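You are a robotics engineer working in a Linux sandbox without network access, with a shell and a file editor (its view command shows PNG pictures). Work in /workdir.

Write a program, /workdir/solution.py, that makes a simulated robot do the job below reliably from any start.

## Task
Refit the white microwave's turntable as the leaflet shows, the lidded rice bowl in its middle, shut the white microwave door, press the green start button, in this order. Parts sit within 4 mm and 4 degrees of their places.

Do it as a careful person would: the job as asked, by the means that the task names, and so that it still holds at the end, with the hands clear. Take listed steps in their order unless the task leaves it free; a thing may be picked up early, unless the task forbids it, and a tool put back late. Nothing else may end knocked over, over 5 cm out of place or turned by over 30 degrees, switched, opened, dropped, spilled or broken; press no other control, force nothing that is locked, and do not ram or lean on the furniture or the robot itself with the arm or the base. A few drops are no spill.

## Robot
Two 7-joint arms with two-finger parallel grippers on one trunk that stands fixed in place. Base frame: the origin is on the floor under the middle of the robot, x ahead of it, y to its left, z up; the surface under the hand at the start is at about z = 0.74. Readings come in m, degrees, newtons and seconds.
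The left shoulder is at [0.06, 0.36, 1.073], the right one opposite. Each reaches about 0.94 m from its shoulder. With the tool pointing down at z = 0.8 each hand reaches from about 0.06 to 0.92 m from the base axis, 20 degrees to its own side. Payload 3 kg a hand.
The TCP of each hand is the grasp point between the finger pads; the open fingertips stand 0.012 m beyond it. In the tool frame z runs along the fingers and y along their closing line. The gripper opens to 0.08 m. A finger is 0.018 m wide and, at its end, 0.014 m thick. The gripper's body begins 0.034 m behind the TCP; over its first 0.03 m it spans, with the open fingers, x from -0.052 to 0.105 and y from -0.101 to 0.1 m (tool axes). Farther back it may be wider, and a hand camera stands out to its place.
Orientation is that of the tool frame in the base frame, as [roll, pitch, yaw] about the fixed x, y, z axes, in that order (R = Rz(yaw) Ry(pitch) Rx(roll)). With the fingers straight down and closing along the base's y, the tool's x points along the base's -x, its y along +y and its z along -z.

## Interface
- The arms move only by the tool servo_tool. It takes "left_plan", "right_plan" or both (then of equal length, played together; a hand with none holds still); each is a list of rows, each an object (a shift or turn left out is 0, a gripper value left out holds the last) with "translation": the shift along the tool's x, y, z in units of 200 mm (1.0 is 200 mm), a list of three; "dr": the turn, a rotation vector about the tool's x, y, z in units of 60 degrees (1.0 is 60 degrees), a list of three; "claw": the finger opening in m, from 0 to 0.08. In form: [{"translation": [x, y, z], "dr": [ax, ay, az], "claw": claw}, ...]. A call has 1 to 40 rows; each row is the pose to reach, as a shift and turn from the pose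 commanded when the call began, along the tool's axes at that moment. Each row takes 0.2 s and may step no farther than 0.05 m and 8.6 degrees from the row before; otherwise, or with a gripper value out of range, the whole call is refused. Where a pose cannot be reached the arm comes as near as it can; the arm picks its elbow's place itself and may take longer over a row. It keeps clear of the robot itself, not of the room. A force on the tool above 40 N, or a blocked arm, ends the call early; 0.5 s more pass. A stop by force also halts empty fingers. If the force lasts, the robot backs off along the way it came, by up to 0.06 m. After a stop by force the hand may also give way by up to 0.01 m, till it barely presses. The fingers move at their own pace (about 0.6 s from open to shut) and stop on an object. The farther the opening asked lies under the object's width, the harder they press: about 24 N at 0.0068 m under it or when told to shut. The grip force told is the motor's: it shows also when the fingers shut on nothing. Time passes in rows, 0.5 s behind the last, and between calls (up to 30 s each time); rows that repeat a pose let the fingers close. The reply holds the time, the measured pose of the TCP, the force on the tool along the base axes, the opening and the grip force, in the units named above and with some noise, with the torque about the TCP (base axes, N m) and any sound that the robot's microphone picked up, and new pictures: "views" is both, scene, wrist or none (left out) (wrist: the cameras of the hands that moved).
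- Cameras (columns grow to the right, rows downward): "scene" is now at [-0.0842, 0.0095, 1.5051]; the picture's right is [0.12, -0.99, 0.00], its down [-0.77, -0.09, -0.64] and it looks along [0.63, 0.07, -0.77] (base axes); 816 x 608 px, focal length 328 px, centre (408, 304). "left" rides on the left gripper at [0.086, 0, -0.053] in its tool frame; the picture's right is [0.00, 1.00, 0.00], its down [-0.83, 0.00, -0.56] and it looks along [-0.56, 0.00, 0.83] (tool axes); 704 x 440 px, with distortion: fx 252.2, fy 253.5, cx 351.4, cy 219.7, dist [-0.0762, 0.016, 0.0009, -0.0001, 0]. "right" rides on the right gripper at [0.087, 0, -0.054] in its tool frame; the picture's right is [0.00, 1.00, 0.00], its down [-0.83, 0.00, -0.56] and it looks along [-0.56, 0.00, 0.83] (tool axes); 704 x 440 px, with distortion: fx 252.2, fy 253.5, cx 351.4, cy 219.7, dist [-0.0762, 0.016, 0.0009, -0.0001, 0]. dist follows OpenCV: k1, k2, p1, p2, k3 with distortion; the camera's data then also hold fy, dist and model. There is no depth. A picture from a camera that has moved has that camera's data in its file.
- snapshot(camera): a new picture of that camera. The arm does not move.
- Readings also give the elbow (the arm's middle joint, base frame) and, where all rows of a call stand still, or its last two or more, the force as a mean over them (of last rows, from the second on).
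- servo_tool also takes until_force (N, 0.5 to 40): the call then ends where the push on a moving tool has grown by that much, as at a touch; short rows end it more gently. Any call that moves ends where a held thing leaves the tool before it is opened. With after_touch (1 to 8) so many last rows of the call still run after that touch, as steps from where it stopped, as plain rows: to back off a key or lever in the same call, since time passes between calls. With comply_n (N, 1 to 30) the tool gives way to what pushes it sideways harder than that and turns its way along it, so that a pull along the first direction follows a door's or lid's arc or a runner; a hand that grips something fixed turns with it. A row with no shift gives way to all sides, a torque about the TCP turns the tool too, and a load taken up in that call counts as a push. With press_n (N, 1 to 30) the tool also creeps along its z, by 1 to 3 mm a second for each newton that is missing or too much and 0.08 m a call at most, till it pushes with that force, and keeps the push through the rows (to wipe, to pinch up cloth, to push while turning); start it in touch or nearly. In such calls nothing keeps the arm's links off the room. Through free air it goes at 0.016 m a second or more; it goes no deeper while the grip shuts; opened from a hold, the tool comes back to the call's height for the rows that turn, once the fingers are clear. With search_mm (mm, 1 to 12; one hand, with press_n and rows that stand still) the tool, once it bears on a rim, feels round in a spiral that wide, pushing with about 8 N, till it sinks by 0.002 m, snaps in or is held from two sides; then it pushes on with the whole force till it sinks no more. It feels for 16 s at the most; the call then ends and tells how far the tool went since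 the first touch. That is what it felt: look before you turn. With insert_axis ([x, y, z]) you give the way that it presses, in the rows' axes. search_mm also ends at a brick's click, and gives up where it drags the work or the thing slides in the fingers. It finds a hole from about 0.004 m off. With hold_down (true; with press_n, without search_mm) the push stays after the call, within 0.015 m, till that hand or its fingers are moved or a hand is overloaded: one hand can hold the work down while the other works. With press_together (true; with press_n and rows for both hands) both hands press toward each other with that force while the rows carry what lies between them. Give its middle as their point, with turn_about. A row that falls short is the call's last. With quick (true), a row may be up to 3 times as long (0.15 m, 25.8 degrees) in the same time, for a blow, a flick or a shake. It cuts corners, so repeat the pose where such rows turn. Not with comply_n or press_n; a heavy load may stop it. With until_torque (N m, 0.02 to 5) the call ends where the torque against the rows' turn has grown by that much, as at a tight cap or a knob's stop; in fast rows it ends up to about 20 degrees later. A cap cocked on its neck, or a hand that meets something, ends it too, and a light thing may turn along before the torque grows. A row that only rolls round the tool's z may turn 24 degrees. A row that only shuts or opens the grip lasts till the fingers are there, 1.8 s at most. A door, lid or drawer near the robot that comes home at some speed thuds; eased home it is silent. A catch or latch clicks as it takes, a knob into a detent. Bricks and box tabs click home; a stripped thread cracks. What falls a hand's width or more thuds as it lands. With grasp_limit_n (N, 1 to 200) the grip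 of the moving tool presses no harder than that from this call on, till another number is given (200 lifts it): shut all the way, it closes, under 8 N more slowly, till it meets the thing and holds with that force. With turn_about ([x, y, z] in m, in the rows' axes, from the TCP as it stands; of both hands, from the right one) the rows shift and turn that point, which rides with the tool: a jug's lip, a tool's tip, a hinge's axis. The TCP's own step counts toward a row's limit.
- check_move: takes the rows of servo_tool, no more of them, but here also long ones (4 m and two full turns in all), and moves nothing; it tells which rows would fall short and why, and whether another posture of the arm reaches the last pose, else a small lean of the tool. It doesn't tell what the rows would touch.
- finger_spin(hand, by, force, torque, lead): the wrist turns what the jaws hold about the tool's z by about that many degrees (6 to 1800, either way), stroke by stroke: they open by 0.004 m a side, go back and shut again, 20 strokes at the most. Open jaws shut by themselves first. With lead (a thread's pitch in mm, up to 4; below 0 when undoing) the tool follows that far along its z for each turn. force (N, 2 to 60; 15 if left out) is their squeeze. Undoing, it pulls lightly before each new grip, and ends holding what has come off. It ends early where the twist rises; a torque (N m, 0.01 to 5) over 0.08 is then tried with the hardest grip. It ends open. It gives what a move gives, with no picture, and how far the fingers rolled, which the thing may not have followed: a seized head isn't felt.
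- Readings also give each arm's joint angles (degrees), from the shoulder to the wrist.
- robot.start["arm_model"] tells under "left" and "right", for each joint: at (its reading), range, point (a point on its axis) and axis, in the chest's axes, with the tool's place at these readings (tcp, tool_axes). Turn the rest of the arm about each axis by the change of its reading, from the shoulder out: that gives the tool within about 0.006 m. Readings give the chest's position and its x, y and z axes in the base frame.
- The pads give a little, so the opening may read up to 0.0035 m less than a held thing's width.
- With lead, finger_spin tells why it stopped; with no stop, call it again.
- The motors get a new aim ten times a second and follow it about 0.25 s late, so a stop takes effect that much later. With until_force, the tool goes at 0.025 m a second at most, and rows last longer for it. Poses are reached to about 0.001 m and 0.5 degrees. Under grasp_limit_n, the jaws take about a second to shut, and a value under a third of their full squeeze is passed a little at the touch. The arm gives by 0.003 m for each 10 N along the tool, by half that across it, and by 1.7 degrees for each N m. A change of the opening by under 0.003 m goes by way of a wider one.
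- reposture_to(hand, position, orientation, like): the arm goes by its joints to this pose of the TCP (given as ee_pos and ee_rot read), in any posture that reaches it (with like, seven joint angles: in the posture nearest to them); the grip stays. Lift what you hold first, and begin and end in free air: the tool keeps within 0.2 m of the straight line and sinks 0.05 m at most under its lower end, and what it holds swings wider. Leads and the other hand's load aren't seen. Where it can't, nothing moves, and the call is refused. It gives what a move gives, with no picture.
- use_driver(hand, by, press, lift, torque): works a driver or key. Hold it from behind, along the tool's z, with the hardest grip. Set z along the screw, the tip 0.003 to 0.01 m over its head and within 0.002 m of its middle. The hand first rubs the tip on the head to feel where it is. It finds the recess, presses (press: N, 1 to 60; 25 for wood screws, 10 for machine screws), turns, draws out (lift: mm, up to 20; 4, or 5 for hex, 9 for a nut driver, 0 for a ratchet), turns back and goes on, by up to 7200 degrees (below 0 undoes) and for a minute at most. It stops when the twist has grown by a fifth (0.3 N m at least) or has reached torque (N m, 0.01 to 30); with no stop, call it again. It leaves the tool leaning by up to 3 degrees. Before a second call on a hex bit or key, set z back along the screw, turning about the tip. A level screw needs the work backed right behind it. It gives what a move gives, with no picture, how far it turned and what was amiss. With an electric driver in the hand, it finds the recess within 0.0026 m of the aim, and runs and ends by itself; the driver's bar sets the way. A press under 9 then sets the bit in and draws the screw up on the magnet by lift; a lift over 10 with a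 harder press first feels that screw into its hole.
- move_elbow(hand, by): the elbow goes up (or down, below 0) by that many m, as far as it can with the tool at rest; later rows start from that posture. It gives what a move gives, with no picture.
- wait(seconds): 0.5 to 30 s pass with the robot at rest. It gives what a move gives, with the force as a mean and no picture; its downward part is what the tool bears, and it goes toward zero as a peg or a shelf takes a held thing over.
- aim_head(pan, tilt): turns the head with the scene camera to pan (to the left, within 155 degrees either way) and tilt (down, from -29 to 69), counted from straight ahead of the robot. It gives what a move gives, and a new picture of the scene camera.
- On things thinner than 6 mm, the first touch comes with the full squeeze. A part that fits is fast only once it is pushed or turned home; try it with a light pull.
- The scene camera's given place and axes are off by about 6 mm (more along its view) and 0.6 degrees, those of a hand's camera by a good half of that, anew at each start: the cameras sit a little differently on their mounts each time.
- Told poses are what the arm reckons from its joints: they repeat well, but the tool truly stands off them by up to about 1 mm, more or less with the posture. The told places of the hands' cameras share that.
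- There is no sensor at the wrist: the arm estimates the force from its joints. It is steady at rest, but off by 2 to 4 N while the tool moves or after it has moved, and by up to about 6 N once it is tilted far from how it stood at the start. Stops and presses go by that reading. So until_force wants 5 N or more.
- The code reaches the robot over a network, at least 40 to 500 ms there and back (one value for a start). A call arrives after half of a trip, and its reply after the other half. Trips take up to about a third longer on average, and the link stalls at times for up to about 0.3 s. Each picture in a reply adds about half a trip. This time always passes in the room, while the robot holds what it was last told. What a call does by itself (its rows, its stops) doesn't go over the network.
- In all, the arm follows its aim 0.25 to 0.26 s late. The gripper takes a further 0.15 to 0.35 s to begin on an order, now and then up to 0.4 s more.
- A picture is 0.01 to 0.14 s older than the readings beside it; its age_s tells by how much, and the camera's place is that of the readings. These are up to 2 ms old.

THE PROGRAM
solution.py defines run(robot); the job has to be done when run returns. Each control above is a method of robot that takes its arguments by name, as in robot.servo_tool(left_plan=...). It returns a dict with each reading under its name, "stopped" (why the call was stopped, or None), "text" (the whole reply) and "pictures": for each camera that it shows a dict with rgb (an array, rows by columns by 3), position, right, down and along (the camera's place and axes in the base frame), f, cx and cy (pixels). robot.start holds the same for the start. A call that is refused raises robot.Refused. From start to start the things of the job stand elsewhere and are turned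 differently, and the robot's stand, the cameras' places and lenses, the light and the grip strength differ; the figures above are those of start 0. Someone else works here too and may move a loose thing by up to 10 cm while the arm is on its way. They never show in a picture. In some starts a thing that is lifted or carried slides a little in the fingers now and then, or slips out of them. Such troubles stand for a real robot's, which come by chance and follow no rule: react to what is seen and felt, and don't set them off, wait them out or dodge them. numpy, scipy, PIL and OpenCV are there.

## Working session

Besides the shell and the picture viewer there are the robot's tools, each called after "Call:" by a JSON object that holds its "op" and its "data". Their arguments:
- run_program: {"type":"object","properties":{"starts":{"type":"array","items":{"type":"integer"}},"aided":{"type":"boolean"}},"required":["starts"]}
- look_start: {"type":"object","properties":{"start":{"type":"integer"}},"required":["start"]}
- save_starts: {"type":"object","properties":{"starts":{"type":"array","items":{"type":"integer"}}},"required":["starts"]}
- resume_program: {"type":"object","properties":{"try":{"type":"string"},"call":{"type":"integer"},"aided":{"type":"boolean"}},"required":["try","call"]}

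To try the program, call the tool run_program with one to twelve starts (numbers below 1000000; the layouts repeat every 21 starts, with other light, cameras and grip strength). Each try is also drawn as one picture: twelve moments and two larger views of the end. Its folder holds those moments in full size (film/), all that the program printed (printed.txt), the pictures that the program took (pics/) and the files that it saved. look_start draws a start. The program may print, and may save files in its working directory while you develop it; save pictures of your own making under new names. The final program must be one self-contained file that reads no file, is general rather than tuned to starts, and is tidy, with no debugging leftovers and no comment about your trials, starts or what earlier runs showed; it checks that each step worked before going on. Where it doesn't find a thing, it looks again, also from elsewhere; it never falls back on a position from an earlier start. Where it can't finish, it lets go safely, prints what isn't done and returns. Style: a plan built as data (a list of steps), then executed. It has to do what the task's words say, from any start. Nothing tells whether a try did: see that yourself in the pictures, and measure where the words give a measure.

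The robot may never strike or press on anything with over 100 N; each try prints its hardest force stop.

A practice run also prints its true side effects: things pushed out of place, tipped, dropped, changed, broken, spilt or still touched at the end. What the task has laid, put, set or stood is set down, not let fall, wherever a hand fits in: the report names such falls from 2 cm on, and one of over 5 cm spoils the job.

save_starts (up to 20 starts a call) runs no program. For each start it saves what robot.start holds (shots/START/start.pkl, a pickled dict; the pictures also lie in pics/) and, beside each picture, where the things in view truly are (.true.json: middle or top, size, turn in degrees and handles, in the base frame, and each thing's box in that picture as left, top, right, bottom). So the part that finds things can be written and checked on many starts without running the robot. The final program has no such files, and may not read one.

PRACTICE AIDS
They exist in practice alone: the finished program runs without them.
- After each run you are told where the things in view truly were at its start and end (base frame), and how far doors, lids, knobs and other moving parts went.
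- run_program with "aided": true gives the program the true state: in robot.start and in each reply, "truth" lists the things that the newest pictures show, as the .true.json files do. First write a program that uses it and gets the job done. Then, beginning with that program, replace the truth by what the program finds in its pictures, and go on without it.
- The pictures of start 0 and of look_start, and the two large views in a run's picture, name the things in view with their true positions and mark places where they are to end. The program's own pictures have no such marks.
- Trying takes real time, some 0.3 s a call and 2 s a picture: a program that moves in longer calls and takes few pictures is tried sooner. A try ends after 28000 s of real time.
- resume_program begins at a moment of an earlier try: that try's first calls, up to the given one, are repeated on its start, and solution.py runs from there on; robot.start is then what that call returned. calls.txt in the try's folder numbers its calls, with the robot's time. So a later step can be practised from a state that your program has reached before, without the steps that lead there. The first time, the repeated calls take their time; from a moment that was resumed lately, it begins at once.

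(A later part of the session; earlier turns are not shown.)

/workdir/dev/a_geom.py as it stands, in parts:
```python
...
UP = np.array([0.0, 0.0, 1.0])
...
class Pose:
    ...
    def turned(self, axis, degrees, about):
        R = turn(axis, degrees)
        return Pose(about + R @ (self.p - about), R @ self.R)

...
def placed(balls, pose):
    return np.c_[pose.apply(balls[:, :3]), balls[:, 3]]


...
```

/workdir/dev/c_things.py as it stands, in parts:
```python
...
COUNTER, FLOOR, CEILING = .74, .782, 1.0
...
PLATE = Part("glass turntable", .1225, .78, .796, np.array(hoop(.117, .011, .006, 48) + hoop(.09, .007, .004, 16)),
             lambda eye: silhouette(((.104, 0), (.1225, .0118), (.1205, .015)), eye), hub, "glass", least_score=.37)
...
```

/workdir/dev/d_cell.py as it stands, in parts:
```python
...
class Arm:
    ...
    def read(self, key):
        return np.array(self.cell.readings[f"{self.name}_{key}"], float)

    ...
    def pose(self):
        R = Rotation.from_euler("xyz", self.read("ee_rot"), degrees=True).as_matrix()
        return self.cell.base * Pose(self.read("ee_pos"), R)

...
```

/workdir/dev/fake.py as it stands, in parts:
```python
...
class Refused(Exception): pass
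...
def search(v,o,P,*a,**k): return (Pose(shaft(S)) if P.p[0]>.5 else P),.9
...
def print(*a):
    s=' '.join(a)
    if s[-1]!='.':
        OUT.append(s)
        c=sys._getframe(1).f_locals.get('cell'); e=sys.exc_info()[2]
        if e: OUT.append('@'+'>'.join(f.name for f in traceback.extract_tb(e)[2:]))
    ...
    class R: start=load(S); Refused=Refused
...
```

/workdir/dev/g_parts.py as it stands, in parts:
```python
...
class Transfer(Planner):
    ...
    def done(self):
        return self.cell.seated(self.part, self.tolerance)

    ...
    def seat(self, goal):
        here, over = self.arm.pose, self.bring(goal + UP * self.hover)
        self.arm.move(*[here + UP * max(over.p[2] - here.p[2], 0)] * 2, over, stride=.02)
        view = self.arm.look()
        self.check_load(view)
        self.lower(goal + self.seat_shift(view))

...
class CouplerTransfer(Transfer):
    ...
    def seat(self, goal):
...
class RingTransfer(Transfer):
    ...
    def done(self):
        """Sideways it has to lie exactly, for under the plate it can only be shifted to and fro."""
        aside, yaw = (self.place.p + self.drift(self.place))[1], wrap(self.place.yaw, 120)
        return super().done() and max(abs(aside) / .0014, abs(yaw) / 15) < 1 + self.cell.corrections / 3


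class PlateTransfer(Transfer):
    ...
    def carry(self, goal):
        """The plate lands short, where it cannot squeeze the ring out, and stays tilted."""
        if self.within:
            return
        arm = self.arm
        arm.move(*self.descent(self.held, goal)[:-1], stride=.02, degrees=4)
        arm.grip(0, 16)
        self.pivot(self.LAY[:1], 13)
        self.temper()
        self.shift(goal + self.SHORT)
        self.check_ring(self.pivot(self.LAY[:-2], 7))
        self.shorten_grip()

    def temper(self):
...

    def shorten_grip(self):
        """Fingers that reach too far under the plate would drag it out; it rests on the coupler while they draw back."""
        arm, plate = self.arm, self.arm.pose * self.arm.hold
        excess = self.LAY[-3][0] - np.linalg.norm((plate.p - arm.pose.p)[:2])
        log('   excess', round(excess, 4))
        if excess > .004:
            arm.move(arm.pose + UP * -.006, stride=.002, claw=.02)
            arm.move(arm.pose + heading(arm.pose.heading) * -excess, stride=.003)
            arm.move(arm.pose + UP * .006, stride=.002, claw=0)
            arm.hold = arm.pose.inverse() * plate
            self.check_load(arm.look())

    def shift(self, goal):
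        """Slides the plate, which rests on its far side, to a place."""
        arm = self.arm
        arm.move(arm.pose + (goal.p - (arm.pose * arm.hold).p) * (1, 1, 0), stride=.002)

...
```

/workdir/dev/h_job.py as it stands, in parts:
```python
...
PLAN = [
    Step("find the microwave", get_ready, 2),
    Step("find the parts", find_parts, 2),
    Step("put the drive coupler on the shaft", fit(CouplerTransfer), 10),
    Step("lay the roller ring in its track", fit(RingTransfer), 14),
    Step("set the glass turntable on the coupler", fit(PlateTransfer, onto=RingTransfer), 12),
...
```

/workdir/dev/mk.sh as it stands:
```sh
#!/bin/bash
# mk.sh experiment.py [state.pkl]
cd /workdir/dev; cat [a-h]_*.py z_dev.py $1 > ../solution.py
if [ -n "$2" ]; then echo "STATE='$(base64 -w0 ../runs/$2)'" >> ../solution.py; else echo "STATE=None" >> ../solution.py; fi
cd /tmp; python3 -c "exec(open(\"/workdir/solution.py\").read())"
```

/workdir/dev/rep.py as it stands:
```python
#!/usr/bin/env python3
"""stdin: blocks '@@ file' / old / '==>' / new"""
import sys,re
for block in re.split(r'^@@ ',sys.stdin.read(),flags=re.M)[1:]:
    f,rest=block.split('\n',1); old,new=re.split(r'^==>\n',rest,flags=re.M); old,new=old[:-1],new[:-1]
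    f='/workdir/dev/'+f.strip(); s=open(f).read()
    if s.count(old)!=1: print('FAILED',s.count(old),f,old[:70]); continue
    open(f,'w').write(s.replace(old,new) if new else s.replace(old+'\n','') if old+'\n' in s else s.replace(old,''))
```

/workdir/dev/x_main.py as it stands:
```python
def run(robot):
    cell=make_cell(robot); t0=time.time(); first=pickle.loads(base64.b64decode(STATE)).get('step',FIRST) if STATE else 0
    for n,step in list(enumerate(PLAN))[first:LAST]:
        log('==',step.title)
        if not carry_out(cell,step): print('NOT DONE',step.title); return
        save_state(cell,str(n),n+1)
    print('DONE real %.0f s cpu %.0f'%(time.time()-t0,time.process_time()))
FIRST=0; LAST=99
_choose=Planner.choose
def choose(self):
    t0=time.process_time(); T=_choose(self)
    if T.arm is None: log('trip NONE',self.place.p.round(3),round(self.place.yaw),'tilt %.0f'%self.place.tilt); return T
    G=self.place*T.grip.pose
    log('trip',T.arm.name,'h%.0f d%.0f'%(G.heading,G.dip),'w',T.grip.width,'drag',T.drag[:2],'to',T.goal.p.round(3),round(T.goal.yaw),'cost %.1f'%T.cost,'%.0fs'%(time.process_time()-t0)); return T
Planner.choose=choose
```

```bash
cd /workdir/runs; for r in 056_start84 056_start87; do echo "== $r"; sed -n '/== set the glass/,/== centre/p' $r/log.txt | grep -vE '^survey' | sed -e 's/ q \[[^]]*\]//' | sed -n '/^   ring \[/,$p' | cut -c1-170 | head -32; done
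```

```text
== 056_start84
   ring [0.0008 0.0021 0.7826] 0.37 ERR [ 2.2 -0.3  0.7] 0 true [-0.001  0.002  0.782] yaw -11 tilt 0
   excess 0.0041
  #134 r serv t308 [-0.1091 -0.0032  0.8189] h1 d26 F [-1.  -1.2  0.9] o0.0206 g0  
  #135 r serv t309 [-0.1133 -0.0029  0.8182] h1 d26 F [-0.2 -2.4  0.5] o0.0206 g1  
  #136 r serv t311 [-0.1131 -0.0036  0.8239] h1 d26 F [ 0.  -2.1 -0.7] o0.0072 g30  
load [ 0.005   0.006  -0.0025] tilt 6.6 0.72 ERR [-0.1 -0.2 -0.1] -3 true [-0.006  0.009  0.807] yaw 27 tilt 6
    ring [-1.5  0.3] coupler 20 F [ 0.  -2.1 -0.7]
  #138 r serv t314 [-0.1048 -0.0124  0.8245] h1 d25 F [-0.3 -0.6 -0.2] o0.0072 g30  
load [-0.0007 -0.0001 -0.0012] tilt 7.0 0.7 ERR [-0.5 -0.2 -0.4] -4 true [0.002 0.    0.807] yaw 27 tilt 7
    ring [-1.4  0.4] coupler 20 F [-0.3 -0.6 -0.2]
  #140 r serv t317 [-0.1063 -0.0125  0.8076] h1 d36 F [ 0.6 -4.   5.1] o0.0096 g17  
load [ 0.0003 -0.0001 -0.0024] tilt 1.4 0.73 ERR [-0.5  0.7 -0.3] -7 true [ 0.002 -0.001  0.798] yaw 27 tilt 1
    ring [-3.4  0.4] coupler 20 F [ 0.6 -4.   5.1]
  #142 r serv t319 [-0.107  -0.0125  0.8072] h1 d36 F [ 0.6 -4.2  3.8] o0.0096 g18  
  #143 r serv t320 [-0.1077 -0.013   0.8091] h1 d37 F [-1.4 -1.9 -0.8] o0.0180 g1  
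  #144 r serv t326 [-0.1668 -0.013   0.8234] h1 d37 F [ 1.1 -0.7  0.6] o0.0178 g0  
  #145 r serv t329 [-0.131   0.0005  0.8618] h0 d20 F [-1.6 -2.3  0.4] o0.0178 g0  
  #146 r serv t331 [-0.1298  0.0007  0.8616] h0 d20 F [-1.6 -2.2  0.3] o0.0799 g0  
inspect roller ring [-0.0027 -0.0008  0.7826] -11 0.58 ERR [ 0.7 -1.3  0.7] 0 true [-0.003  0.     0.782] yaw -11 tilt 0
inspect glass turntable [-0.0042 -0.0008  0.796 ] 29 0.57 ERR [ 0.1 -1.3  0.1] 3 true [-0.004  0.     0.796] yaw 26 tilt 0
STATE 4 call 147 t 331.0 
== centre the turntable and its ring
== 056_start87
   ring [ 0.0055 -0.0002  0.7826] 0.38 ERR [1.8 0.2 0.5] 0 true [ 0.004 -0.     0.782] yaw 0 tilt 0
   excess 0.0069
  #146 r serv t336 [-0.1104 -0.0043  0.819 ] h2 d26 F [-2.6 -1.3 -1.2] o0.0202 g0  
  #147 r serv t338 [-0.1178 -0.0046  0.8182] h2 d26 F [-2.4 -1.2 -4. ] o0.0204 g2  
  #148 r serv t340 [-0.1175 -0.0049  0.8242] h2 d26 F [-2.7 -1.4 -3.4] o0.0105 g15  
load [-0.0021  0.0053 -0.0107] tilt 14.1 0.52 ERR [ 4.7  5.9 -8.3] 5 true [-0.022 -0.003  0.806] yaw 9 tilt 9
    ring [ 3.7 -2.6] coupler 9 F [-2.7 -1.4 -3.4]
  #150 r serv t343 [-0.0975 -0.0085  0.8248] h2 d26 F [-1.8 -2.2 -2.6] o0.0109 g16  
load [ 0.002   0.001  -0.0016] tilt 15.1 0.58 ERR [  6.8   7.3 -12.5] 5 true [-0.002 -0.006  0.809] yaw 9 tilt 7
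    ring [ 3.7 -2.6] coupler 9 F [-1.8 -2.2 -2.6]
  #152 r serv t346 [-0.0973 -0.0073  0.8119] h2 d37 F [-0.3 -2.   7.4] o0.0172 g18  
load [-0.0071 -0.006  -0.0019] tilt 3.1 0.76 ERR [-0.2  1.   0.3] 2 true [-0.003 -0.006  0.802] yaw 9 tilt 3
    ring [ 1.7 -2.6] coupler 8 F [-0.3 -2.   7.4]
  #154 r serv t349 [-0.0944 -0.0026  0.8093] h2 d37 F [-0.3 -2.7  3.9] o0.0176 g18  
  #155 r serv t351 [-0.0926 -0.0027  0.8119] h2 d37 F [6.1 1.3 4.2] o0.0239 g0  
  #156 r serv t356 [-0.1549 -0.0032  0.8229] h2 d37 F [-1.8 -2.  -1.5] o0.0254 g0  
  #157 r serv t359 [-0.1305 -0.0005  0.8618] h0 d20 F [-1.7 -1.2 -1.8] o0.0254 g0  
  #158 r serv t361 [-0.1305 -0.0003  0.8618] h0 d20 F [-1.6 -1.3 -1.9] o0.0800 g0  
inspect roller ring [-0.0026 -0.0014  0.7826] 1 0.56 ERR [0.7 0.1 0.5] -0 true [-0.003 -0.002  0.782] yaw 1 tilt 0
inspect glass turntable [-0.0022 -0.0017  0.796 ] 10 0.54 ERR [ 1.9 -0.2 -0.1] 1 true [-0.004 -0.001  0.796] yaw 9 tilt 0
STATE 4 call 159 t 361.2 
== centre the turntable and its ring
```

```bash
cd /workdir/dev; python3 - <<'EOF'
import re
s=open('g_parts.py').read()
a=s.index('    def shorten_grip(self):'); b=s.index('    def shift(self, goal):')
s=s[:a]+s[b:]
s=s.replace('        self.shorten_grip()\n','')
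open('g_parts.py','w').write(s)
EOF
python3 rep.py <<'EOF'
@@ g_parts.py
        about = self.arm.pose
        return [pose.turned(about.R[:, 0], pitch, about.p).turned(about.R[:, 2], roll, about.p)
                for pitch, roll in product(sorted(range(-14, 15, 2), key=abs), (0, -3, 3, -6, 6))]
==>
        about = self.arm.pose
        guesses = [pose.turned(about.R[:, 0], pitch, about.p).turned(about.R[:, 2], roll, about.p)
                   for pitch, roll in product(sorted(range(-14, 15, 2), key=abs), (0, -3, 3, -6, 6))]
        return [guess for guess in guesses if placed(PLATE.balls, guess)[:, 2].min() > FLOOR + .009] or guesses
@@ g_parts.py
        """The landing has pushed the ring to the back; the plate goes as far, and draws it forward as it is let down."""
==>
        """Landing has pushed the ring to the back; the plate goes as far, and draws it forward as it is let down."""
@@ g_parts.py
        return [up, high] if self.within else [up, aside, aside + UP * .015, up + (-.27 - place.p[0], 0, .83 - place.p[2])]
==>
        clear_of_panel = up + (-.27 - place.p[0], 0, .83 - place.p[2])
        return [up, high] if self.within else [up, aside, aside + UP * .015, clear_of_panel]
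EOF
cat > tidy.py <<'EOF'
import glob,re,subprocess
s=''.join(open(f).read() for f in sorted(glob.glob('/workdir/dev/[a-h]_*.py')))
s=''.join(l for l in s.splitlines(True) if not re.search(r'(^\s*|: )log\(',l))
s=open('/workdir/dev/header.txt').read()+s
open('/workdir/dev/final.py','w').write(s)
for n,l in enumerate(s.splitlines(),1):
    if len(l)>120 or re.search(r'TRUTH|true_pose|\berr\(|[^.]log\(| $',l): print(n,l)
exec(compile(s,'final','exec'),{'__name__':'__main__'})
names=set(re.findall(r'[A-Za-z_]\w*',s))
print('once:',[n for n in re.findall(r'^\s*(?:def |class )?([A-Za-z_]\w*)(?:\(| = )',s,flags=re.M) if len(re.findall(r'\b%s\b'%n,s))==1])
print(len(s.splitlines()),'lines')
EOF
cat > header.txt <<'EOF'
"""Refits the microwave's turntable, stands the lidded rice bowl on it, shuts the door and presses start.

The hand cameras find the microwave and the parts by matching their outlines to the edges in a picture.
Grips and ways are planned against a model of the room, and each part is looked at again in the fingers
and on its seat. PLAN, at the end of the file, lists the steps; each is repeated till it is seen to be done.
"""
EOF
python3 tidy.py; python3 -m pyflakes final.py 2>&1 | head; python3 -m pycodestyle --max-line-length=120 final.py 2>&1 | head
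python3 fake.py 1,2 | cut -c1-300; ./mk.sh x_main.py
```

```text
once: ['__mul__', '__add__', '__lt__']
1923 lines
python3.13: No module named pyflakes
python3.13: No module named pycodestyle
1 L1 52s (ring to [-0.299 -0.008]) | (able off) {}
2 L2 55s (ring off) | (bowl off) | (lid to [-0.251 -0.325]) {'pler': 0.99}
```

Call:
{"op": "run_program", "data": {"starts": [93,94,95,96,99,101,102,103,104,112,119,133], "aided": true}}

```text
start 93: the program ran to its end; ended at 843 s after 336 calls; force stops 0; side effects: none; picture: runs/057_start93/film.png
truly, at the start (base frame, m): roller ring middle [0.502, 0.132, 0.747], turned -83.0 degrees; small glass turntable middle [0.598, -0.376, 0.784], turned -90.0 degrees; bowl of lemon rice middle [0.442, -0.074, 0.767], turned -90.0 degrees; splatter lid middle [0.495, -0.202, 0.758], turned -90.0 degrees; drive coupler middle [0.494, 0.127, 0.746], turned -85.0 degrees; white microwave door middle [0.402, 0.215, 0.89], turned to 90.0 degrees (shut 0.0, open 90.0); green start button middle [0.566, -0.185, 0.812], slid to -0.0 (shut 0.0, open 0.003); white microwave time dial middle [0.559, -0.163, 0.89], turned to 0.0 degrees (shut 0.0, open 300.0); turntable leaflet middle [0.724, -0.01, 1.153], turned -91.0 degrees; drying stand middle [0.598, -0.376, 0.76], turned -90.0 degrees; red stop button middle [0.566, -0.141, 0.812], slid to -0.0 (shut 0.0, open 0.003)
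truly, at the end (base frame, m): roller ring middle [0.735, 0.06, 0.789], turned -100.0 degrees; drive coupler middle [0.734, 0.061, 0.789], turned -73.0 degrees; white microwave door middle [0.583, 0.059, 0.89], turned to -0.0 degrees (shut 0.0, open 90.0); green start button middle [0.566, -0.185, 0.812], slid to -0.0 (shut 0.0, open 0.003); red stop button middle [0.566, -0.141, 0.812], slid to -0.0 (shut 0.0, open 0.003); white microwave time dial middle [0.559, -0.163, 0.89], turned to 0.0 degrees (shut 0.0, open 300.0); drying stand middle [0.595, -0.375, 0.76], turned -92.0 degrees; turntable leaflet middle [0.724, -0.01, 1.153], turned -91.0 degrees
truly, parts that move: white microwave door turns from 0 (shut) to 90 (open) degrees: 90 at the start, -0 to 90 on the way, -0 at the end; green start button slides from 0 (shut) to 3 (open) mm: -0 at the start, -0 to 2.9 on the way, -0 at the end; white microwave time dial turns from 0 (shut) to 300 (open) degrees: 0 at the start, 0 to 0 on the way, 0 at the end; red stop button slides from 0 (shut) to 3 (open) mm: -0 at the start, -0 to -0 on the way, -0 at the end; turntable drive shaft turns from 0 (shut) to 90 (open) degrees: 0 at the start, -0.7 to 0 on the way, -0.7 at the end
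put the drive coupler on the shaft: the roller ring has come into the way
lay the roller ring in its track: there was no free way to fetch the roller ring
DONE real 2000 s cpu 187

start 94: the program ran to its end; ended at 632 s after 289 calls; force stops 0; side effects: none; picture: runs/057_start94/film.png
truly, at the start (base frame, m): roller ring middle [0.491, 0.225, 0.747], turned -102.0 degrees; small glass turntable middle [0.579, -0.311, 0.784], turned -100.0 degrees; bowl of lemon rice middle [0.442, 0.026, 0.767], turned -90.0 degrees; splatter lid middle [0.508, -0.122, 0.758], turned -100.0 degrees; drive coupler middle [0.519, 0.241, 0.746], turned -78.0 degrees; white microwave door middle [0.402, 0.315, 0.89], turned to 90.0 degrees (shut 0.0, open 90.0); green start button middle [0.566, -0.085, 0.812], slid to -0.0 (shut 0.0, open 0.003); white microwave time dial middle [0.559, -0.063, 0.89], turned to 0.0 degrees (shut 0.0, open 300.0); turntable leaflet middle [0.725, 0.104, 1.153], turned -90.0 degrees; red stop button middle [0.566, -0.041, 0.812], slid to -0.0 (shut 0.0, open 0.003); drying stand middle [0.579, -0.311, 0.76], turned -100.0 degrees; turntable drive shaft middle [0.731, 0.16, 0.787], turned to 0.0 degrees (shut 0.0, open 90.0)
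truly, at the end (base frame, m): roller ring middle [0.736, 0.159, 0.789], turned -90.0 degrees; drive coupler middle [0.731, 0.164, 0.789], turned 4.0 degrees; white microwave door middle [0.583, 0.16, 0.89], turned to -0.0 degrees (shut 0.0, open 90.0); green start button middle [0.566, -0.085, 0.812], slid to -0.0 (shut 0.0, open 0.003); red stop button middle [0.566, -0.041, 0.812], slid to -0.0 (shut 0.0, open 0.003); white microwave time dial middle [0.559, -0.063, 0.89], turned to 0.0 degrees (shut 0.0, open 300.0); drying stand middle [0.578, -0.31, 0.76], turned -101.0 degrees; turntable leaflet middle [0.725, 0.104, 1.153], turned -90.0 degrees
truly, parts that move: white microwave door turns from 0 (shut) to 90 (open) degrees: 90 at the start, -0 to 90 on the way, -0 at the end; green start button slides from 0 (shut) to 3 (open) mm: -0 at the start, -0 to 2.4 on the way, -0 at the end; white microwave time dial turns from 0 (shut) to 300 (open) degrees: 0 at the start, 0 to 0 on the way, 0 at the end; red stop button slides from 0 (shut) to 3 (open) mm: -0 at the start, -0 to -0 on the way, -0 at the end; turntable drive shaft turns from 0 (shut) to 90 (open) degrees: 0 at the start, 0 to 0.1 on the way, 0.1 at the end
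put the lid on the bowl: there was no free way to fetch the lid
DONE real 1552 s cpu 166

start 95: the program ran to its end; ended at 623 s after 287 calls; force stops 0; side effects: none; picture: runs/057_start95/film.png
truly, at the start (base frame, m): roller ring middle [0.526, 0.022, 0.747], turned -92.0 degrees; small glass turntable middle [0.674, -0.476, 0.784], turned -84.0 degrees; bowl of lemon rice middle [0.492, -0.174, 0.767], turned -90.0 degrees; splatter lid middle [0.552, -0.315, 0.758], turned -84.0 degrees; drive coupler middle [0.598, -0.125, 0.746], turned -71.0 degrees; white microwave door middle [0.452, 0.115, 0.89], turned to 90.0 degrees (shut 0.0, open 90.0); green start button middle [0.616, -0.285, 0.812], slid to -0.0 (shut 0.0, open 0.003); white microwave time dial middle [0.609, -0.263, 0.89], turned to 0.0 degrees (shut 0.0, open 300.0); turntable leaflet middle [0.784, -0.106, 1.153], turned -92.0 degrees; red stop button middle [0.616, -0.241, 0.812], slid to -0.0 (shut 0.0, open 0.003); drying stand middle [0.674, -0.476, 0.76], turned -84.0 degrees
truly, at the end (base frame, m): drive coupler middle [0.78, -0.037, 0.789], turned 22.0 degrees; white microwave door middle [0.633, -0.04, 0.89], turned to -0.0 degrees (shut 0.0, open 90.0); green start button middle [0.616, -0.285, 0.812], slid to -0.0 (shut 0.0, open 0.003); red stop button middle [0.616, -0.241, 0.812], slid to -0.0 (shut 0.0, open 0.003); white microwave time dial middle [0.609, -0.263, 0.89], turned to 0.0 degrees (shut 0.0, open 300.0); drying stand middle [0.671, -0.475, 0.76], turned -85.0 degrees; turntable drive shaft middle [0.781, -0.04, 0.787], turned to 91.7 degrees (shut 0.0, open 90.0); turntable leaflet middle [0.784, -0.106, 1.153], turned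 -92.0 degrees
truly, parts that move: white microwave door turns from 0 (shut) to 90 (open) degrees: 90 at the start, 0 to 90 on the way, -0 at the end; green start button slides from 0 (shut) to 3 (open) mm: -0 at the start, -0 to 2.4 on the way, -0 at the end; white microwave time dial turns from 0 (shut) to 300 (open) degrees: 0 at the start, 0 to 0 on the way, 0 at the end; red stop button slides from 0 (shut) to 3 (open) mm: -0 at the start, -0 to -0 on the way, -0 at the end; turntable drive shaft turns from 0 (shut) to 90 (open) degrees: 0 at the start, 0 to 91.7 on the way, 91.7 at the end
DONE real 1461 s cpu 135

start 96: the program ran to its end; ended at 650 s after 285 calls; force stops 0; side effects: none; picture: runs/057_start96/film.png
truly, at the start (base frame, m): roller ring middle [0.453, 0.176, 0.747], turned -94.0 degrees; small glass turntable middle [0.542, -0.359, 0.784], turned -93.0 degrees; bowl of lemon rice middle [0.401, -0.029, 0.767], turned -85.0 degrees; splatter lid middle [0.449, -0.179, 0.758], turned -93.0 degrees; drive coupler middle [0.509, 0.066, 0.746], turned -100.0 degrees; white microwave door middle [0.352, 0.265, 0.89], turned to 90.0 degrees (shut 0.0, open 90.0); green start button middle [0.516, -0.135, 0.812], slid to -0.0 (shut 0.0, open 0.003); turntable leaflet middle [0.667, 0.055, 1.153], turned -90.0 degrees; white microwave time dial middle [0.509, -0.113, 0.89], turned to 0.0 degrees (shut 0.0, open 300.0); turntable drive shaft middle [0.681, 0.11, 0.787], turned to 0.0 degrees (shut 0.0, open 90.0); drying stand middle [0.542, -0.359, 0.76], turned -93.0 degrees; red stop button middle [0.516, -0.091, 0.812], slid to -0.0 (shut 0.0, open 0.003)
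truly, at the end (base frame, m): roller ring middle [0.684, 0.111, 0.789], turned -79.0 degrees; small glass turntable middle [0.681, 0.11, 0.8], turned -2.0 degrees; bowl of lemon rice middle [0.679, 0.11, 0.828], turned -51.0 degrees; white microwave door middle [0.533, 0.11, 0.89], turned to -0.0 degrees (shut 0.0, open 90.0); green start button middle [0.516, -0.135, 0.812], slid to -0.0 (shut 0.0, open 0.003); red stop button middle [0.516, -0.091, 0.812], slid to -0.0 (shut 0.0, open 0.003); white microwave time dial middle [0.509, -0.113, 0.89], turned to 0.0 degrees (shut 0.0, open 300.0); drying stand middle [0.54, -0.357, 0.76], turned -95.0 degrees; turntable leaflet middle [0.667, 0.055, 1.153], turned -90.0 degrees
truly, parts that move: white microwave door turns from 0 (shut) to 90 (open) degrees: 90 at the start, -0 to 90 on the way, -0 at the end; green start button slides from 0 (shut) to 3 (open) mm: -0 at the start, -0 to 2.5 on the way, -0 at the end; white microwave time dial turns from 0 (shut) to 300 (open) degrees: 0 at the start, 0 to 0 on the way, 0 at the end; turntable drive shaft turns from 0 (shut) to 90 (open) degrees: 0 at the start, 0 to 0.1 on the way, 0.1 at the end; red stop button slides from 0 (shut) to 3 (open) mm: -0 at the start, -0 to -0 on the way, -0 at the end
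DONE real 1527 s cpu 138

start 99: the program ran to its end; ended at 816 s after 378 calls; force stops 0; side effects: none; picture: runs/057_start99/film.png
truly, at the start (base frame, m): roller ring middle [0.434, 0.135, 0.747], turned -90.0 degrees; small glass turntable middle [0.645, -0.331, 0.784], turned -76.0 degrees; bowl of lemon rice middle [0.407, -0.028, 0.767], turned -94.0 degrees; splatter lid middle [0.502, -0.188, 0.758], turned -76.0 degrees; drive coupler middle [0.456, 0.109, 0.746], turned -64.0 degrees; white microwave door middle [0.352, 0.265, 0.89], turned to 90.0 degrees (shut 0.0, open 90.0); green start button middle [0.516, -0.135, 0.812], slid to -0.0 (shut 0.0, open 0.003); turntable leaflet middle [0.672, 0.049, 1.153], turned -89.0 degrees; white microwave time dial middle [0.509, -0.113, 0.89], turned to 0.0 degrees (shut 0.0, open 300.0); red stop button middle [0.516, -0.091, 0.812], slid to -0.0 (shut 0.0, open 0.003); drying stand middle [0.645, -0.331, 0.76], turned -76.0 degrees
truly, at the end (base frame, m): roller ring middle [0.688, 0.11, 0.789], turned -90.0 degrees; drive coupler middle [0.68, 0.113, 0.789], turned 18.0 degrees; white microwave door middle [0.533, 0.109, 0.89], turned to -0.0 degrees (shut 0.0, open 90.0); green start button middle [0.516, -0.135, 0.812], slid to -0.0 (shut 0.0, open 0.003); red stop button middle [0.516, -0.091, 0.812], slid to -0.0 (shut 0.0, open 0.003); white microwave time dial middle [0.509, -0.113, 0.89], turned to 0.0 degrees (shut 0.0, open 300.0); drying stand middle [0.644, -0.331, 0.76], turned -76.0 degrees; turntable leaflet middle [0.672, 0.049, 1.153], turned -89.0 degrees
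truly, parts that move: white microwave door turns from 0 (shut) to 90 (open) degrees: 90 at the start, 0 to 90 on the way, -0 at the end; green start button slides from 0 (shut) to 3 (open) mm: -0 at the start, -0 to 2.5 on the way, -0 at the end; white microwave time dial turns from 0 (shut) to 300 (open) degrees: 0 at the start, 0 to 0 on the way, 0 at the end; red stop button slides from 0 (shut) to 3 (open) mm: -0 at the start, -0 to -0 on the way, -0 at the end; turntable drive shaft turns from 0 (shut) to 90 (open) degrees: 0 at the start, -0.3 to 0 on the way, -0.3 at the end
lay the roller ring in its track: the left arm did not get through: stopped in row 15 (left hand): the held thing left the tool; the commanded pose is now the measured one
DONE real 2056 s cpu 225

start 101: the program ran to its end; ended at 610 s after 288 calls; force stops 0; side effects: none; picture: runs/057_start101/film.png
truly, at the start (base frame, m): roller ring middle [0.528, 0.063, 0.747], turned -81.0 degrees; small glass turntable middle [0.699, -0.459, 0.784], turned -94.0 degrees; bowl of lemon rice middle [0.492, -0.124, 0.767], turned -90.0 degrees; splatter lid middle [0.61, -0.278, 0.758], turned -94.0 degrees; drive coupler middle [0.492, 0.045, 0.746], turned -89.0 degrees; white microwave door middle [0.452, 0.165, 0.89], turned to 90.0 degrees (shut 0.0, open 90.0); green start button middle [0.616, -0.235, 0.812], slid to -0.0 (shut 0.0, open 0.003); white microwave time dial middle [0.609, -0.213, 0.89], turned to 0.0 degrees (shut 0.0, open 300.0); red stop button middle [0.616, -0.191, 0.812], slid to -0.0 (shut 0.0, open 0.003); drying stand middle [0.699, -0.459, 0.76], turned -94.0 degrees; turntable leaflet middle [0.785, -0.055, 1.153], turned -87.0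 degrees
truly, at the end (base frame, m): drive coupler middle [0.78, 0.013, 0.789], turned 15.0 degrees; white microwave door middle [0.633, 0.01, 0.89], turned to -0.0 degrees (shut 0.0, open 90.0); green start button middle [0.616, -0.235, 0.812], slid to -0.0 (shut 0.0, open 0.003); red stop button middle [0.616, -0.191, 0.812], slid to -0.0 (shut 0.0, open 0.003); white microwave time dial middle [0.609, -0.213, 0.89], turned to 0.0 degrees (shut 0.0, open 300.0); drying stand middle [0.698, -0.458, 0.76], turned -95.0 degrees; turntable drive shaft middle [0.781, 0.01, 0.787], turned to 95.9 degrees (shut 0.0, open 90.0); turntable leaflet middle [0.785, -0.055, 1.153], turned -87.0 degrees
truly, parts that move: white microwave door turns from 0 (shut) to 90 (open) degrees: 90 at the start, -0 to 90 on the way, -0 at the end; green start button slides from 0 (shut) to 3 (open) mm: -0 at the start, -0 to 2.5 on the way, -0 at the end; white microwave time dial turns from 0 (shut) to 300 (open) degrees: 0 at the start, 0 to 0 on the way, 0 at the end; red stop button slides from 0 (shut) to 3 (open) mm: -0 at the start, -0 to -0 on the way, -0 at the end; turntable drive shaft turns from 0 (shut) to 90 (open) degrees: 0 at the start, 0 to 95.9 on the way, 95.9 at the end
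put the lid on the bowl: there was no free way to fetch the lid
DONE real 1407 s cpu 129

start 102: the program ran to its end; ended at 632 s after 283 calls; force stops 0; side effects: none; picture: runs/057_start102/film.png
truly, at the start (base frame, m): roller ring middle [0.553, 0.176, 0.747], turned -83.0 degrees; small glass turntable middle [0.718, -0.327, 0.784], turned -83.0 degrees; bowl of lemon rice middle [0.492, -0.024, 0.767], turned -90.0 degrees; splatter lid middle [0.594, -0.167, 0.758], turned -83.0 degrees; drive coupler middle [0.638, 0.011, 0.746], turned -73.0 degrees; white microwave door middle [0.452, 0.265, 0.89], turned to 90.0 degrees (shut 0.0, open 90.0); green start button middle [0.616, -0.135, 0.812], slid to -0.0 (shut 0.0, open 0.003); white microwave time dial middle [0.609, -0.113, 0.89], turned to 0.0 degrees (shut 0.0, open 300.0); turntable leaflet middle [0.767, 0.055, 1.153], turned -90.0 degrees; red stop button middle [0.616, -0.091, 0.812], slid to -0.0 (shut 0.0, open 0.003); drying stand middle [0.718, -0.327, 0.76], turned -83.0 degrees
truly, at the end (base frame, m): drive coupler middle [0.779, 0.113, 0.789], turned 35.0 degrees; white microwave door middle [0.633, 0.109, 0.89], turned to -0.0 degrees (shut 0.0, open 90.0); green start button middle [0.616, -0.135, 0.812], slid to -0.0 (shut 0.0, open 0.003); red stop button middle [0.616, -0.091, 0.812], slid to -0.0 (shut 0.0, open 0.003); white microwave time dial middle [0.609, -0.113, 0.89], turned to 0.0 degrees (shut 0.0, open 300.0); drying stand middle [0.716, -0.326, 0.76], turned -83.0 degrees; turntable drive shaft middle [0.781, 0.11, 0.787], turned to 105.7 degrees (shut 0.0, open 90.0); turntable leaflet middle [0.767, 0.055, 1.153], turned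 -90.0 degrees
truly, parts that move: white microwave door turns from 0 (shut) to 90 (open) degrees: 90 at the start, -0 to 90 on the way, -0 at the end; green start button slides from 0 (shut) to 3 (open) mm: -0 at the start, -0 to 2.5 on the way, -0 at the end; white microwave time dial turns from 0 (shut) to 300 (open) degrees: 0 at the start, 0 to 0 on the way, 0 at the end; red stop button slides from 0 (shut) to 3 (open) mm: -0 at the start, -0 to -0 on the way, -0 at the end; turntable drive shaft turns from 0 (shut) to 90 (open) degrees: 0 at the start, -0.3 to 105.7 on the way, 105.7 at the end
DONE real 1454 s cpu 143

start 103: the program ran to its end; ended at 639 s after 305 calls; force stops 0; side effects: none; picture: runs/057_start103/film.png
truly, at the start (base frame, m): roller ring middle [0.551, 0.171, 0.747], turned -87.0 degrees; small glass turntable middle [0.679, -0.338, 0.784], turned -91.0 degrees; bowl of lemon rice middle [0.492, -0.024, 0.767], turned -90.0 degrees; splatter lid middle [0.579, -0.162, 0.758], turned -91.0 degrees; drive coupler middle [0.591, 0.014, 0.746], turned -57.0 degrees; white microwave door middle [0.452, 0.265, 0.89], turned to 90.0 degrees (shut 0.0, open 90.0); green start button middle [0.616, -0.135, 0.812], slid to -0.0 (shut 0.0, open 0.003); white microwave time dial middle [0.609, -0.113, 0.89], turned to 0.0 degrees (shut 0.0, open 300.0); turntable leaflet middle [0.769, 0.045, 1.153], turned -90.0 degrees; red stop button middle [0.616, -0.091, 0.812], slid to -0.0 (shut 0.0, open 0.003); drying stand middle [0.679, -0.338, 0.76], turned -91.0 degrees
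truly, at the end (base frame, m): roller ring middle [0.786, 0.11, 0.789], turned -90.0 degrees; drive coupler middle [0.779, 0.113, 0.789], turned 31.0 degrees; white microwave door middle [0.633, 0.109, 0.89], turned to -0.0 degrees (shut 0.0, open 90.0); green start button middle [0.616, -0.135, 0.812], slid to -0.0 (shut 0.0, open 0.003); red stop button middle [0.616, -0.091, 0.812], slid to -0.0 (shut 0.0, open 0.003); white microwave time dial middle [0.609, -0.113, 0.89], turned to 0.0 degrees (shut 0.0, open 300.0); drying stand middle [0.678, -0.337, 0.76], turned -92.0 degrees; turntable drive shaft middle [0.781, 0.11, 0.787], turned to 101.1 degrees (shut 0.0, open 90.0); turntable leaflet middle [0.769, 0.045, 1.153], turned -90.0 degrees
truly, parts that move: white microwave door turns from 0 (shut) to 90 (open) degrees: 90 at the start, -0 to 90 on the way, -0 at the end; green start button slides from 0 (shut) to 3 (open) mm: -0 at the start, -0 to 2.4 on the way, -0 at the end; white microwave time dial turns from 0 (shut) to 300 (open) degrees: 0 at the start, 0 to 0 on the way, 0 at the end; red stop button slides from 0 (shut) to 3 (open) mm: -0 at the start, -0 to -0 on the way, -0 at the end; turntable drive shaft turns from 0 (shut) to 90 (open) degrees: 0 at the start, 0 to 101.1 on the way, 101.1 at the end
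DONE real 1539 s cpu 164

start 104: the program ran to its end; ended at 922 s after 367 calls; force stops 0; side effects: none; picture: runs/057_start104/film.png
truly, at the start (base frame, m): roller ring middle [0.474, 0.176, 0.747], turned 135.0 degrees; small glass turntable middle [0.577, -0.351, 0.784], turned -90.0 degrees; bowl of lemon rice middle [0.37, -0.033, 0.767], turned -92.0 degrees; splatter lid middle [0.473, -0.177, 0.758], turned -90.0 degrees; drive coupler middle [0.506, -0.049, 0.746], turned -94.0 degrees; white microwave door middle [0.352, 0.265, 0.89], turned to 90.0 degrees (shut 0.0, open 90.0); green start button middle [0.516, -0.135, 0.812], slid to -0.0 (shut 0.0, open 0.003); white microwave time dial middle [0.509, -0.113, 0.89], turned to 0.0 degrees (shut 0.0, open 300.0); turntable leaflet middle [0.673, 0.045, 1.153], turned -92.0 degrees; red stop button middle [0.516, -0.091, 0.812], slid to -0.0 (shut 0.0, open 0.003); turntable drive shaft middle [0.681, 0.11, 0.787], turned to 0.0 degrees (shut 0.0, open 90.0); drying stand middle [0.577, -0.351, 0.76], turned -90.0 degrees
truly, at the end (base frame, m): roller ring middle [0.681, 0.107, 0.789], turned 144.0 degrees; small glass turntable middle [0.681, 0.11, 0.8], turned 15.0 degrees; bowl of lemon rice middle [0.682, 0.11, 0.828], turned 46.0 degrees; splatter lid middle [0.682, 0.11, 0.867], turned -38.0 degrees; white microwave door middle [0.533, 0.11, 0.89], turned to -0.0 degrees (shut 0.0, open 90.0); green start button middle [0.516, -0.135, 0.812], slid to -0.0 (shut 0.0, open 0.003); red stop button middle [0.516, -0.091, 0.812], slid to -0.0 (shut 0.0, open 0.003); white microwave time dial middle [0.509, -0.113, 0.89], turned to 0.0 degrees (shut 0.0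, open 300.0); drying stand middle [0.576, -0.35, 0.76], turned -90.0 degrees; turntable leaflet middle [0.673, 0.045, 1.153], turned -92.0 degrees
truly, parts that move: white microwave door turns from 0 (shut) to 90 (open) degrees: 90 at the start, -0 to 90 on the way, -0 at the end; green start button slides from 0 (shut) to 3 (open) mm: -0 at the start, -0 to 2.5 on the way, -0 at the end; white microwave time dial turns from 0 (shut) to 300 (open) degrees: 0 at the start, 0 to 0 on the way, 0 at the end; red stop button slides from 0 (shut) to 3 (open) mm: -0 at the start, -0 to -0 on the way, -0 at the end; turntable drive shaft turns from 0 (shut) to 90 (open) degrees: 0 at the start, -0.4 to 0 on the way, -0.4 at the end
put the lid on the bowl: the lid has sagged in the fingers
put the lid on the bowl: the left arm did not get through: stopped in row 11 (left hand): the held thing left the tool; the commanded pose is now the measured one
DONE real 2291 s cpu 240

start 112: the program ran to its end; ended at 560 s after 253 calls; force stops 0; side effects: none; picture: runs/057_start112/film.png
truly, at the start (base frame, m): roller ring middle [0.533, 0.115, 0.747], turned -82.0 degrees; small glass turntable middle [0.609, -0.381, 0.784], turned -90.0 degrees; bowl of lemon rice middle [0.442, -0.074, 0.767], turned -90.0 degrees; splatter lid middle [0.506, -0.207, 0.758], turned -90.0 degrees; drive coupler middle [0.59, 0.02, 0.746], turned -82.0 degrees; white microwave door middle [0.402, 0.215, 0.89], turned to 90.0 degrees (shut 0.0, open 90.0); green start button middle [0.566, -0.185, 0.812], slid to -0.0 (shut 0.0, open 0.003); white microwave time dial middle [0.559, -0.163, 0.89], turned to 0.0 degrees (shut 0.0, open 300.0); turntable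 leaflet middle [0.725, -0.004, 1.153], turned -89.0 degrees; red stop button middle [0.566, -0.141, 0.812], slid to -0.0 (shut 0.0, open 0.003); drying stand middle [0.609, -0.381, 0.76], turned -90.0 degrees
truly, at the end (base frame, m): roller ring middle [0.737, 0.06, 0.789], turned -91.0 degrees; drive coupler middle [0.73, 0.063, 0.789], turned 19.0 degrees; white microwave door middle [0.583, 0.059, 0.89], turned to -0.0 degrees (shut 0.0, open 90.0); green start button middle [0.566, -0.185, 0.812], slid to -0.0 (shut 0.0, open 0.003); red stop button middle [0.566, -0.141, 0.812], slid to -0.0 (shut 0.0, open 0.003); white microwave time dial middle [0.559, -0.163, 0.89], turned to 0.0 degrees (shut 0.0, open 300.0); drying stand middle [0.607, -0.38, 0.76], turned -92.0 degrees; turntable leaflet middle [0.725, -0.004, 1.153], turned -89.0 degrees
truly, parts that move: white microwave door turns from 0 (shut) to 90 (open) degrees: 90 at the start, -0 to 90 on the way, -0 at the end; green start button slides from 0 (shut) to 3 (open) mm: -0 at the start, -0 to 2.5 on the way, -0 at the end; white microwave time dial turns from 0 (shut) to 300 (open) degrees: 0 at the start, 0 to 0 on the way, 0 at the end; red stop button slides from 0 (shut) to 3 (open) mm: -0 at the start, -0 to -0 on the way, -0 at the end; turntable drive shaft turns from 0 (shut) to 90 (open) degrees: 0 at the start, -0.7 to 0 on the way, -0.7 at the end
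put the drive coupler on the shaft: there was no free way to fetch the drive coupler
DONE real 1288 s cpu 130

start 119: the program ran to its end; ended at 624 s after 288 calls; force stops 0; side effects: none; picture: runs/057_start119/film.png
truly, at the start (base frame, m): roller ring middle [0.575, 0.019, 0.747], turned -89.0 degrees; small glass turntable middle [0.666, -0.492, 0.784], turned -88.0 degrees; bowl of lemon rice middle [0.492, -0.174, 0.767], turned -90.0 degrees; splatter lid middle [0.558, -0.32, 0.758], turned -88.0 degrees; drive coupler middle [0.418, -0.067, 0.746], turned 90.0 degrees; white microwave door middle [0.452, 0.115, 0.89], turned to 90.0 degrees (shut 0.0, open 90.0); green start button middle [0.616, -0.285, 0.812], slid to -0.0 (shut 0.0, open 0.003); turntable leaflet middle [0.805, -0.1, 1.153], turned -88.0 degrees; white microwave time dial middle [0.609, -0.263, 0.89], turned to 0.0 degrees (shut 0.0, open 300.0); red stop button middle [0.616, -0.241, 0.812], slid to -0.0 (shut 0.0, open 0.003); drying stand middle [0.666, -0.492, 0.76], turned -88.0 degrees
truly, at the end (base frame, m): roller ring middle [0.786, -0.041, 0.789], turned -100.0 degrees; drive coupler middle [0.785, -0.04, 0.789], turned -92.0 degrees; white microwave door middle [0.633, -0.04, 0.89], turned to -0.0 degrees (shut 0.0, open 90.0); green start button middle [0.616, -0.285, 0.812], slid to -0.0 (shut 0.0, open 0.003); red stop button middle [0.616, -0.241, 0.812], slid to -0.0 (shut 0.0, open 0.003); white microwave time dial middle [0.609, -0.263, 0.89], turned to 0.0 degrees (shut 0.0, open 300.0); drying stand middle [0.664, -0.491, 0.76], turned -89.0 degrees; turntable leaflet middle [0.805, -0.1, 1.153], turned -88.0 degrees
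truly, parts that move: white microwave door turns from 0 (shut) to 90 (open) degrees: 90 at the start, -0 to 90 on the way, -0 at the end; green start button slides from 0 (shut) to 3 (open) mm: -0 at the start, -0 to 2.6 on the way, -0 at the end; white microwave time dial turns from 0 (shut) to 300 (open) degrees: 0 at the start, 0 to 0 on the way, 0 at the end; red stop button slides from 0 (shut) to 3 (open) mm: -0 at the start, -0 to -0 on the way, -0 at the end; turntable drive shaft turns from 0 (shut) to 90 (open) degrees: 0 at the start, -0.4 to 0 on the way, -0.4 at the end
DONE real 1488 s cpu 133

start 133: the program ran to its end; ended at 643 s after 258 calls; force stops 0; side effects: none; picture: runs/057_start133/film.png
truly, at the start (base frame, m): roller ring middle [0.533, 0.115, 0.747], turned -82.0 degrees; small glass turntable middle [0.609, -0.381, 0.784], turned -90.0 degrees; bowl of lemon rice middle [0.442, -0.074, 0.767], turned -90.0 degrees; splatter lid middle [0.506, -0.207, 0.758], turned -90.0 degrees; drive coupler middle [0.59, 0.02, 0.746], turned -82.0 degrees; white microwave door middle [0.402, 0.215, 0.89], turned to 90.0 degrees (shut 0.0, open 90.0); green start button middle [0.566, -0.185, 0.812], slid to -0.0 (shut 0.0, open 0.003); turntable leaflet middle [0.725, -0.004, 1.153], turned -89.0 degrees; white microwave time dial middle [0.559, -0.163, 0.89], turned to 0.0 degrees (shut 0.0, open 300.0); drying stand middle [0.609, -0.381, 0.76], turned -90.0 degrees; red stop button middle [0.566, -0.141, 0.812], slid to -0.0 (shut 0.0, open 0.003)
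truly, at the end (base frame, m): roller ring middle [0.736, 0.059, 0.789], turned -95.0 degrees; drive coupler middle [0.728, 0.062, 0.789], turned 44.0 degrees; white microwave door middle [0.583, 0.059, 0.89], turned to -0.0 degrees (shut 0.0, open 90.0); green start button middle [0.566, -0.185, 0.812], slid to -0.0 (shut 0.0, open 0.003); red stop button middle [0.566, -0.141, 0.812], slid to -0.0 (shut 0.0, open 0.003); white microwave time dial middle [0.559, -0.163, 0.89], turned to 0.0 degrees (shut 0.0, open 300.0); drying stand middle [0.606, -0.379, 0.76], turned -92.0 degrees; turntable leaflet middle [0.725, -0.004, 1.153], turned -89.0 degrees
truly, parts that move: white microwave door turns from 0 (shut) to 90 (open) degrees: 90 at the start, -0 to 90 on the way, -0 at the end; green start button slides from 0 (shut) to 3 (open) mm: -0 at the start, -0 to 2.6 on the way, -0 at the end; white microwave time dial turns from 0 (shut) to 300 (open) degrees: 0 at the start, 0 to 0 on the way, 0 at the end; red stop button slides from 0 (shut) to 3 (open) mm: -0 at the start, -0 to -0 on the way, -0 at the end; turntable drive shaft turns from 0 (shut) to 90 (open) degrees: 0 at the start, -0.3 to 0 on the way, -0.3 at the end
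put the drive coupler on the shaft: there was no free way to fetch the drive coupler
DONE real 1433 s cpu 117
```

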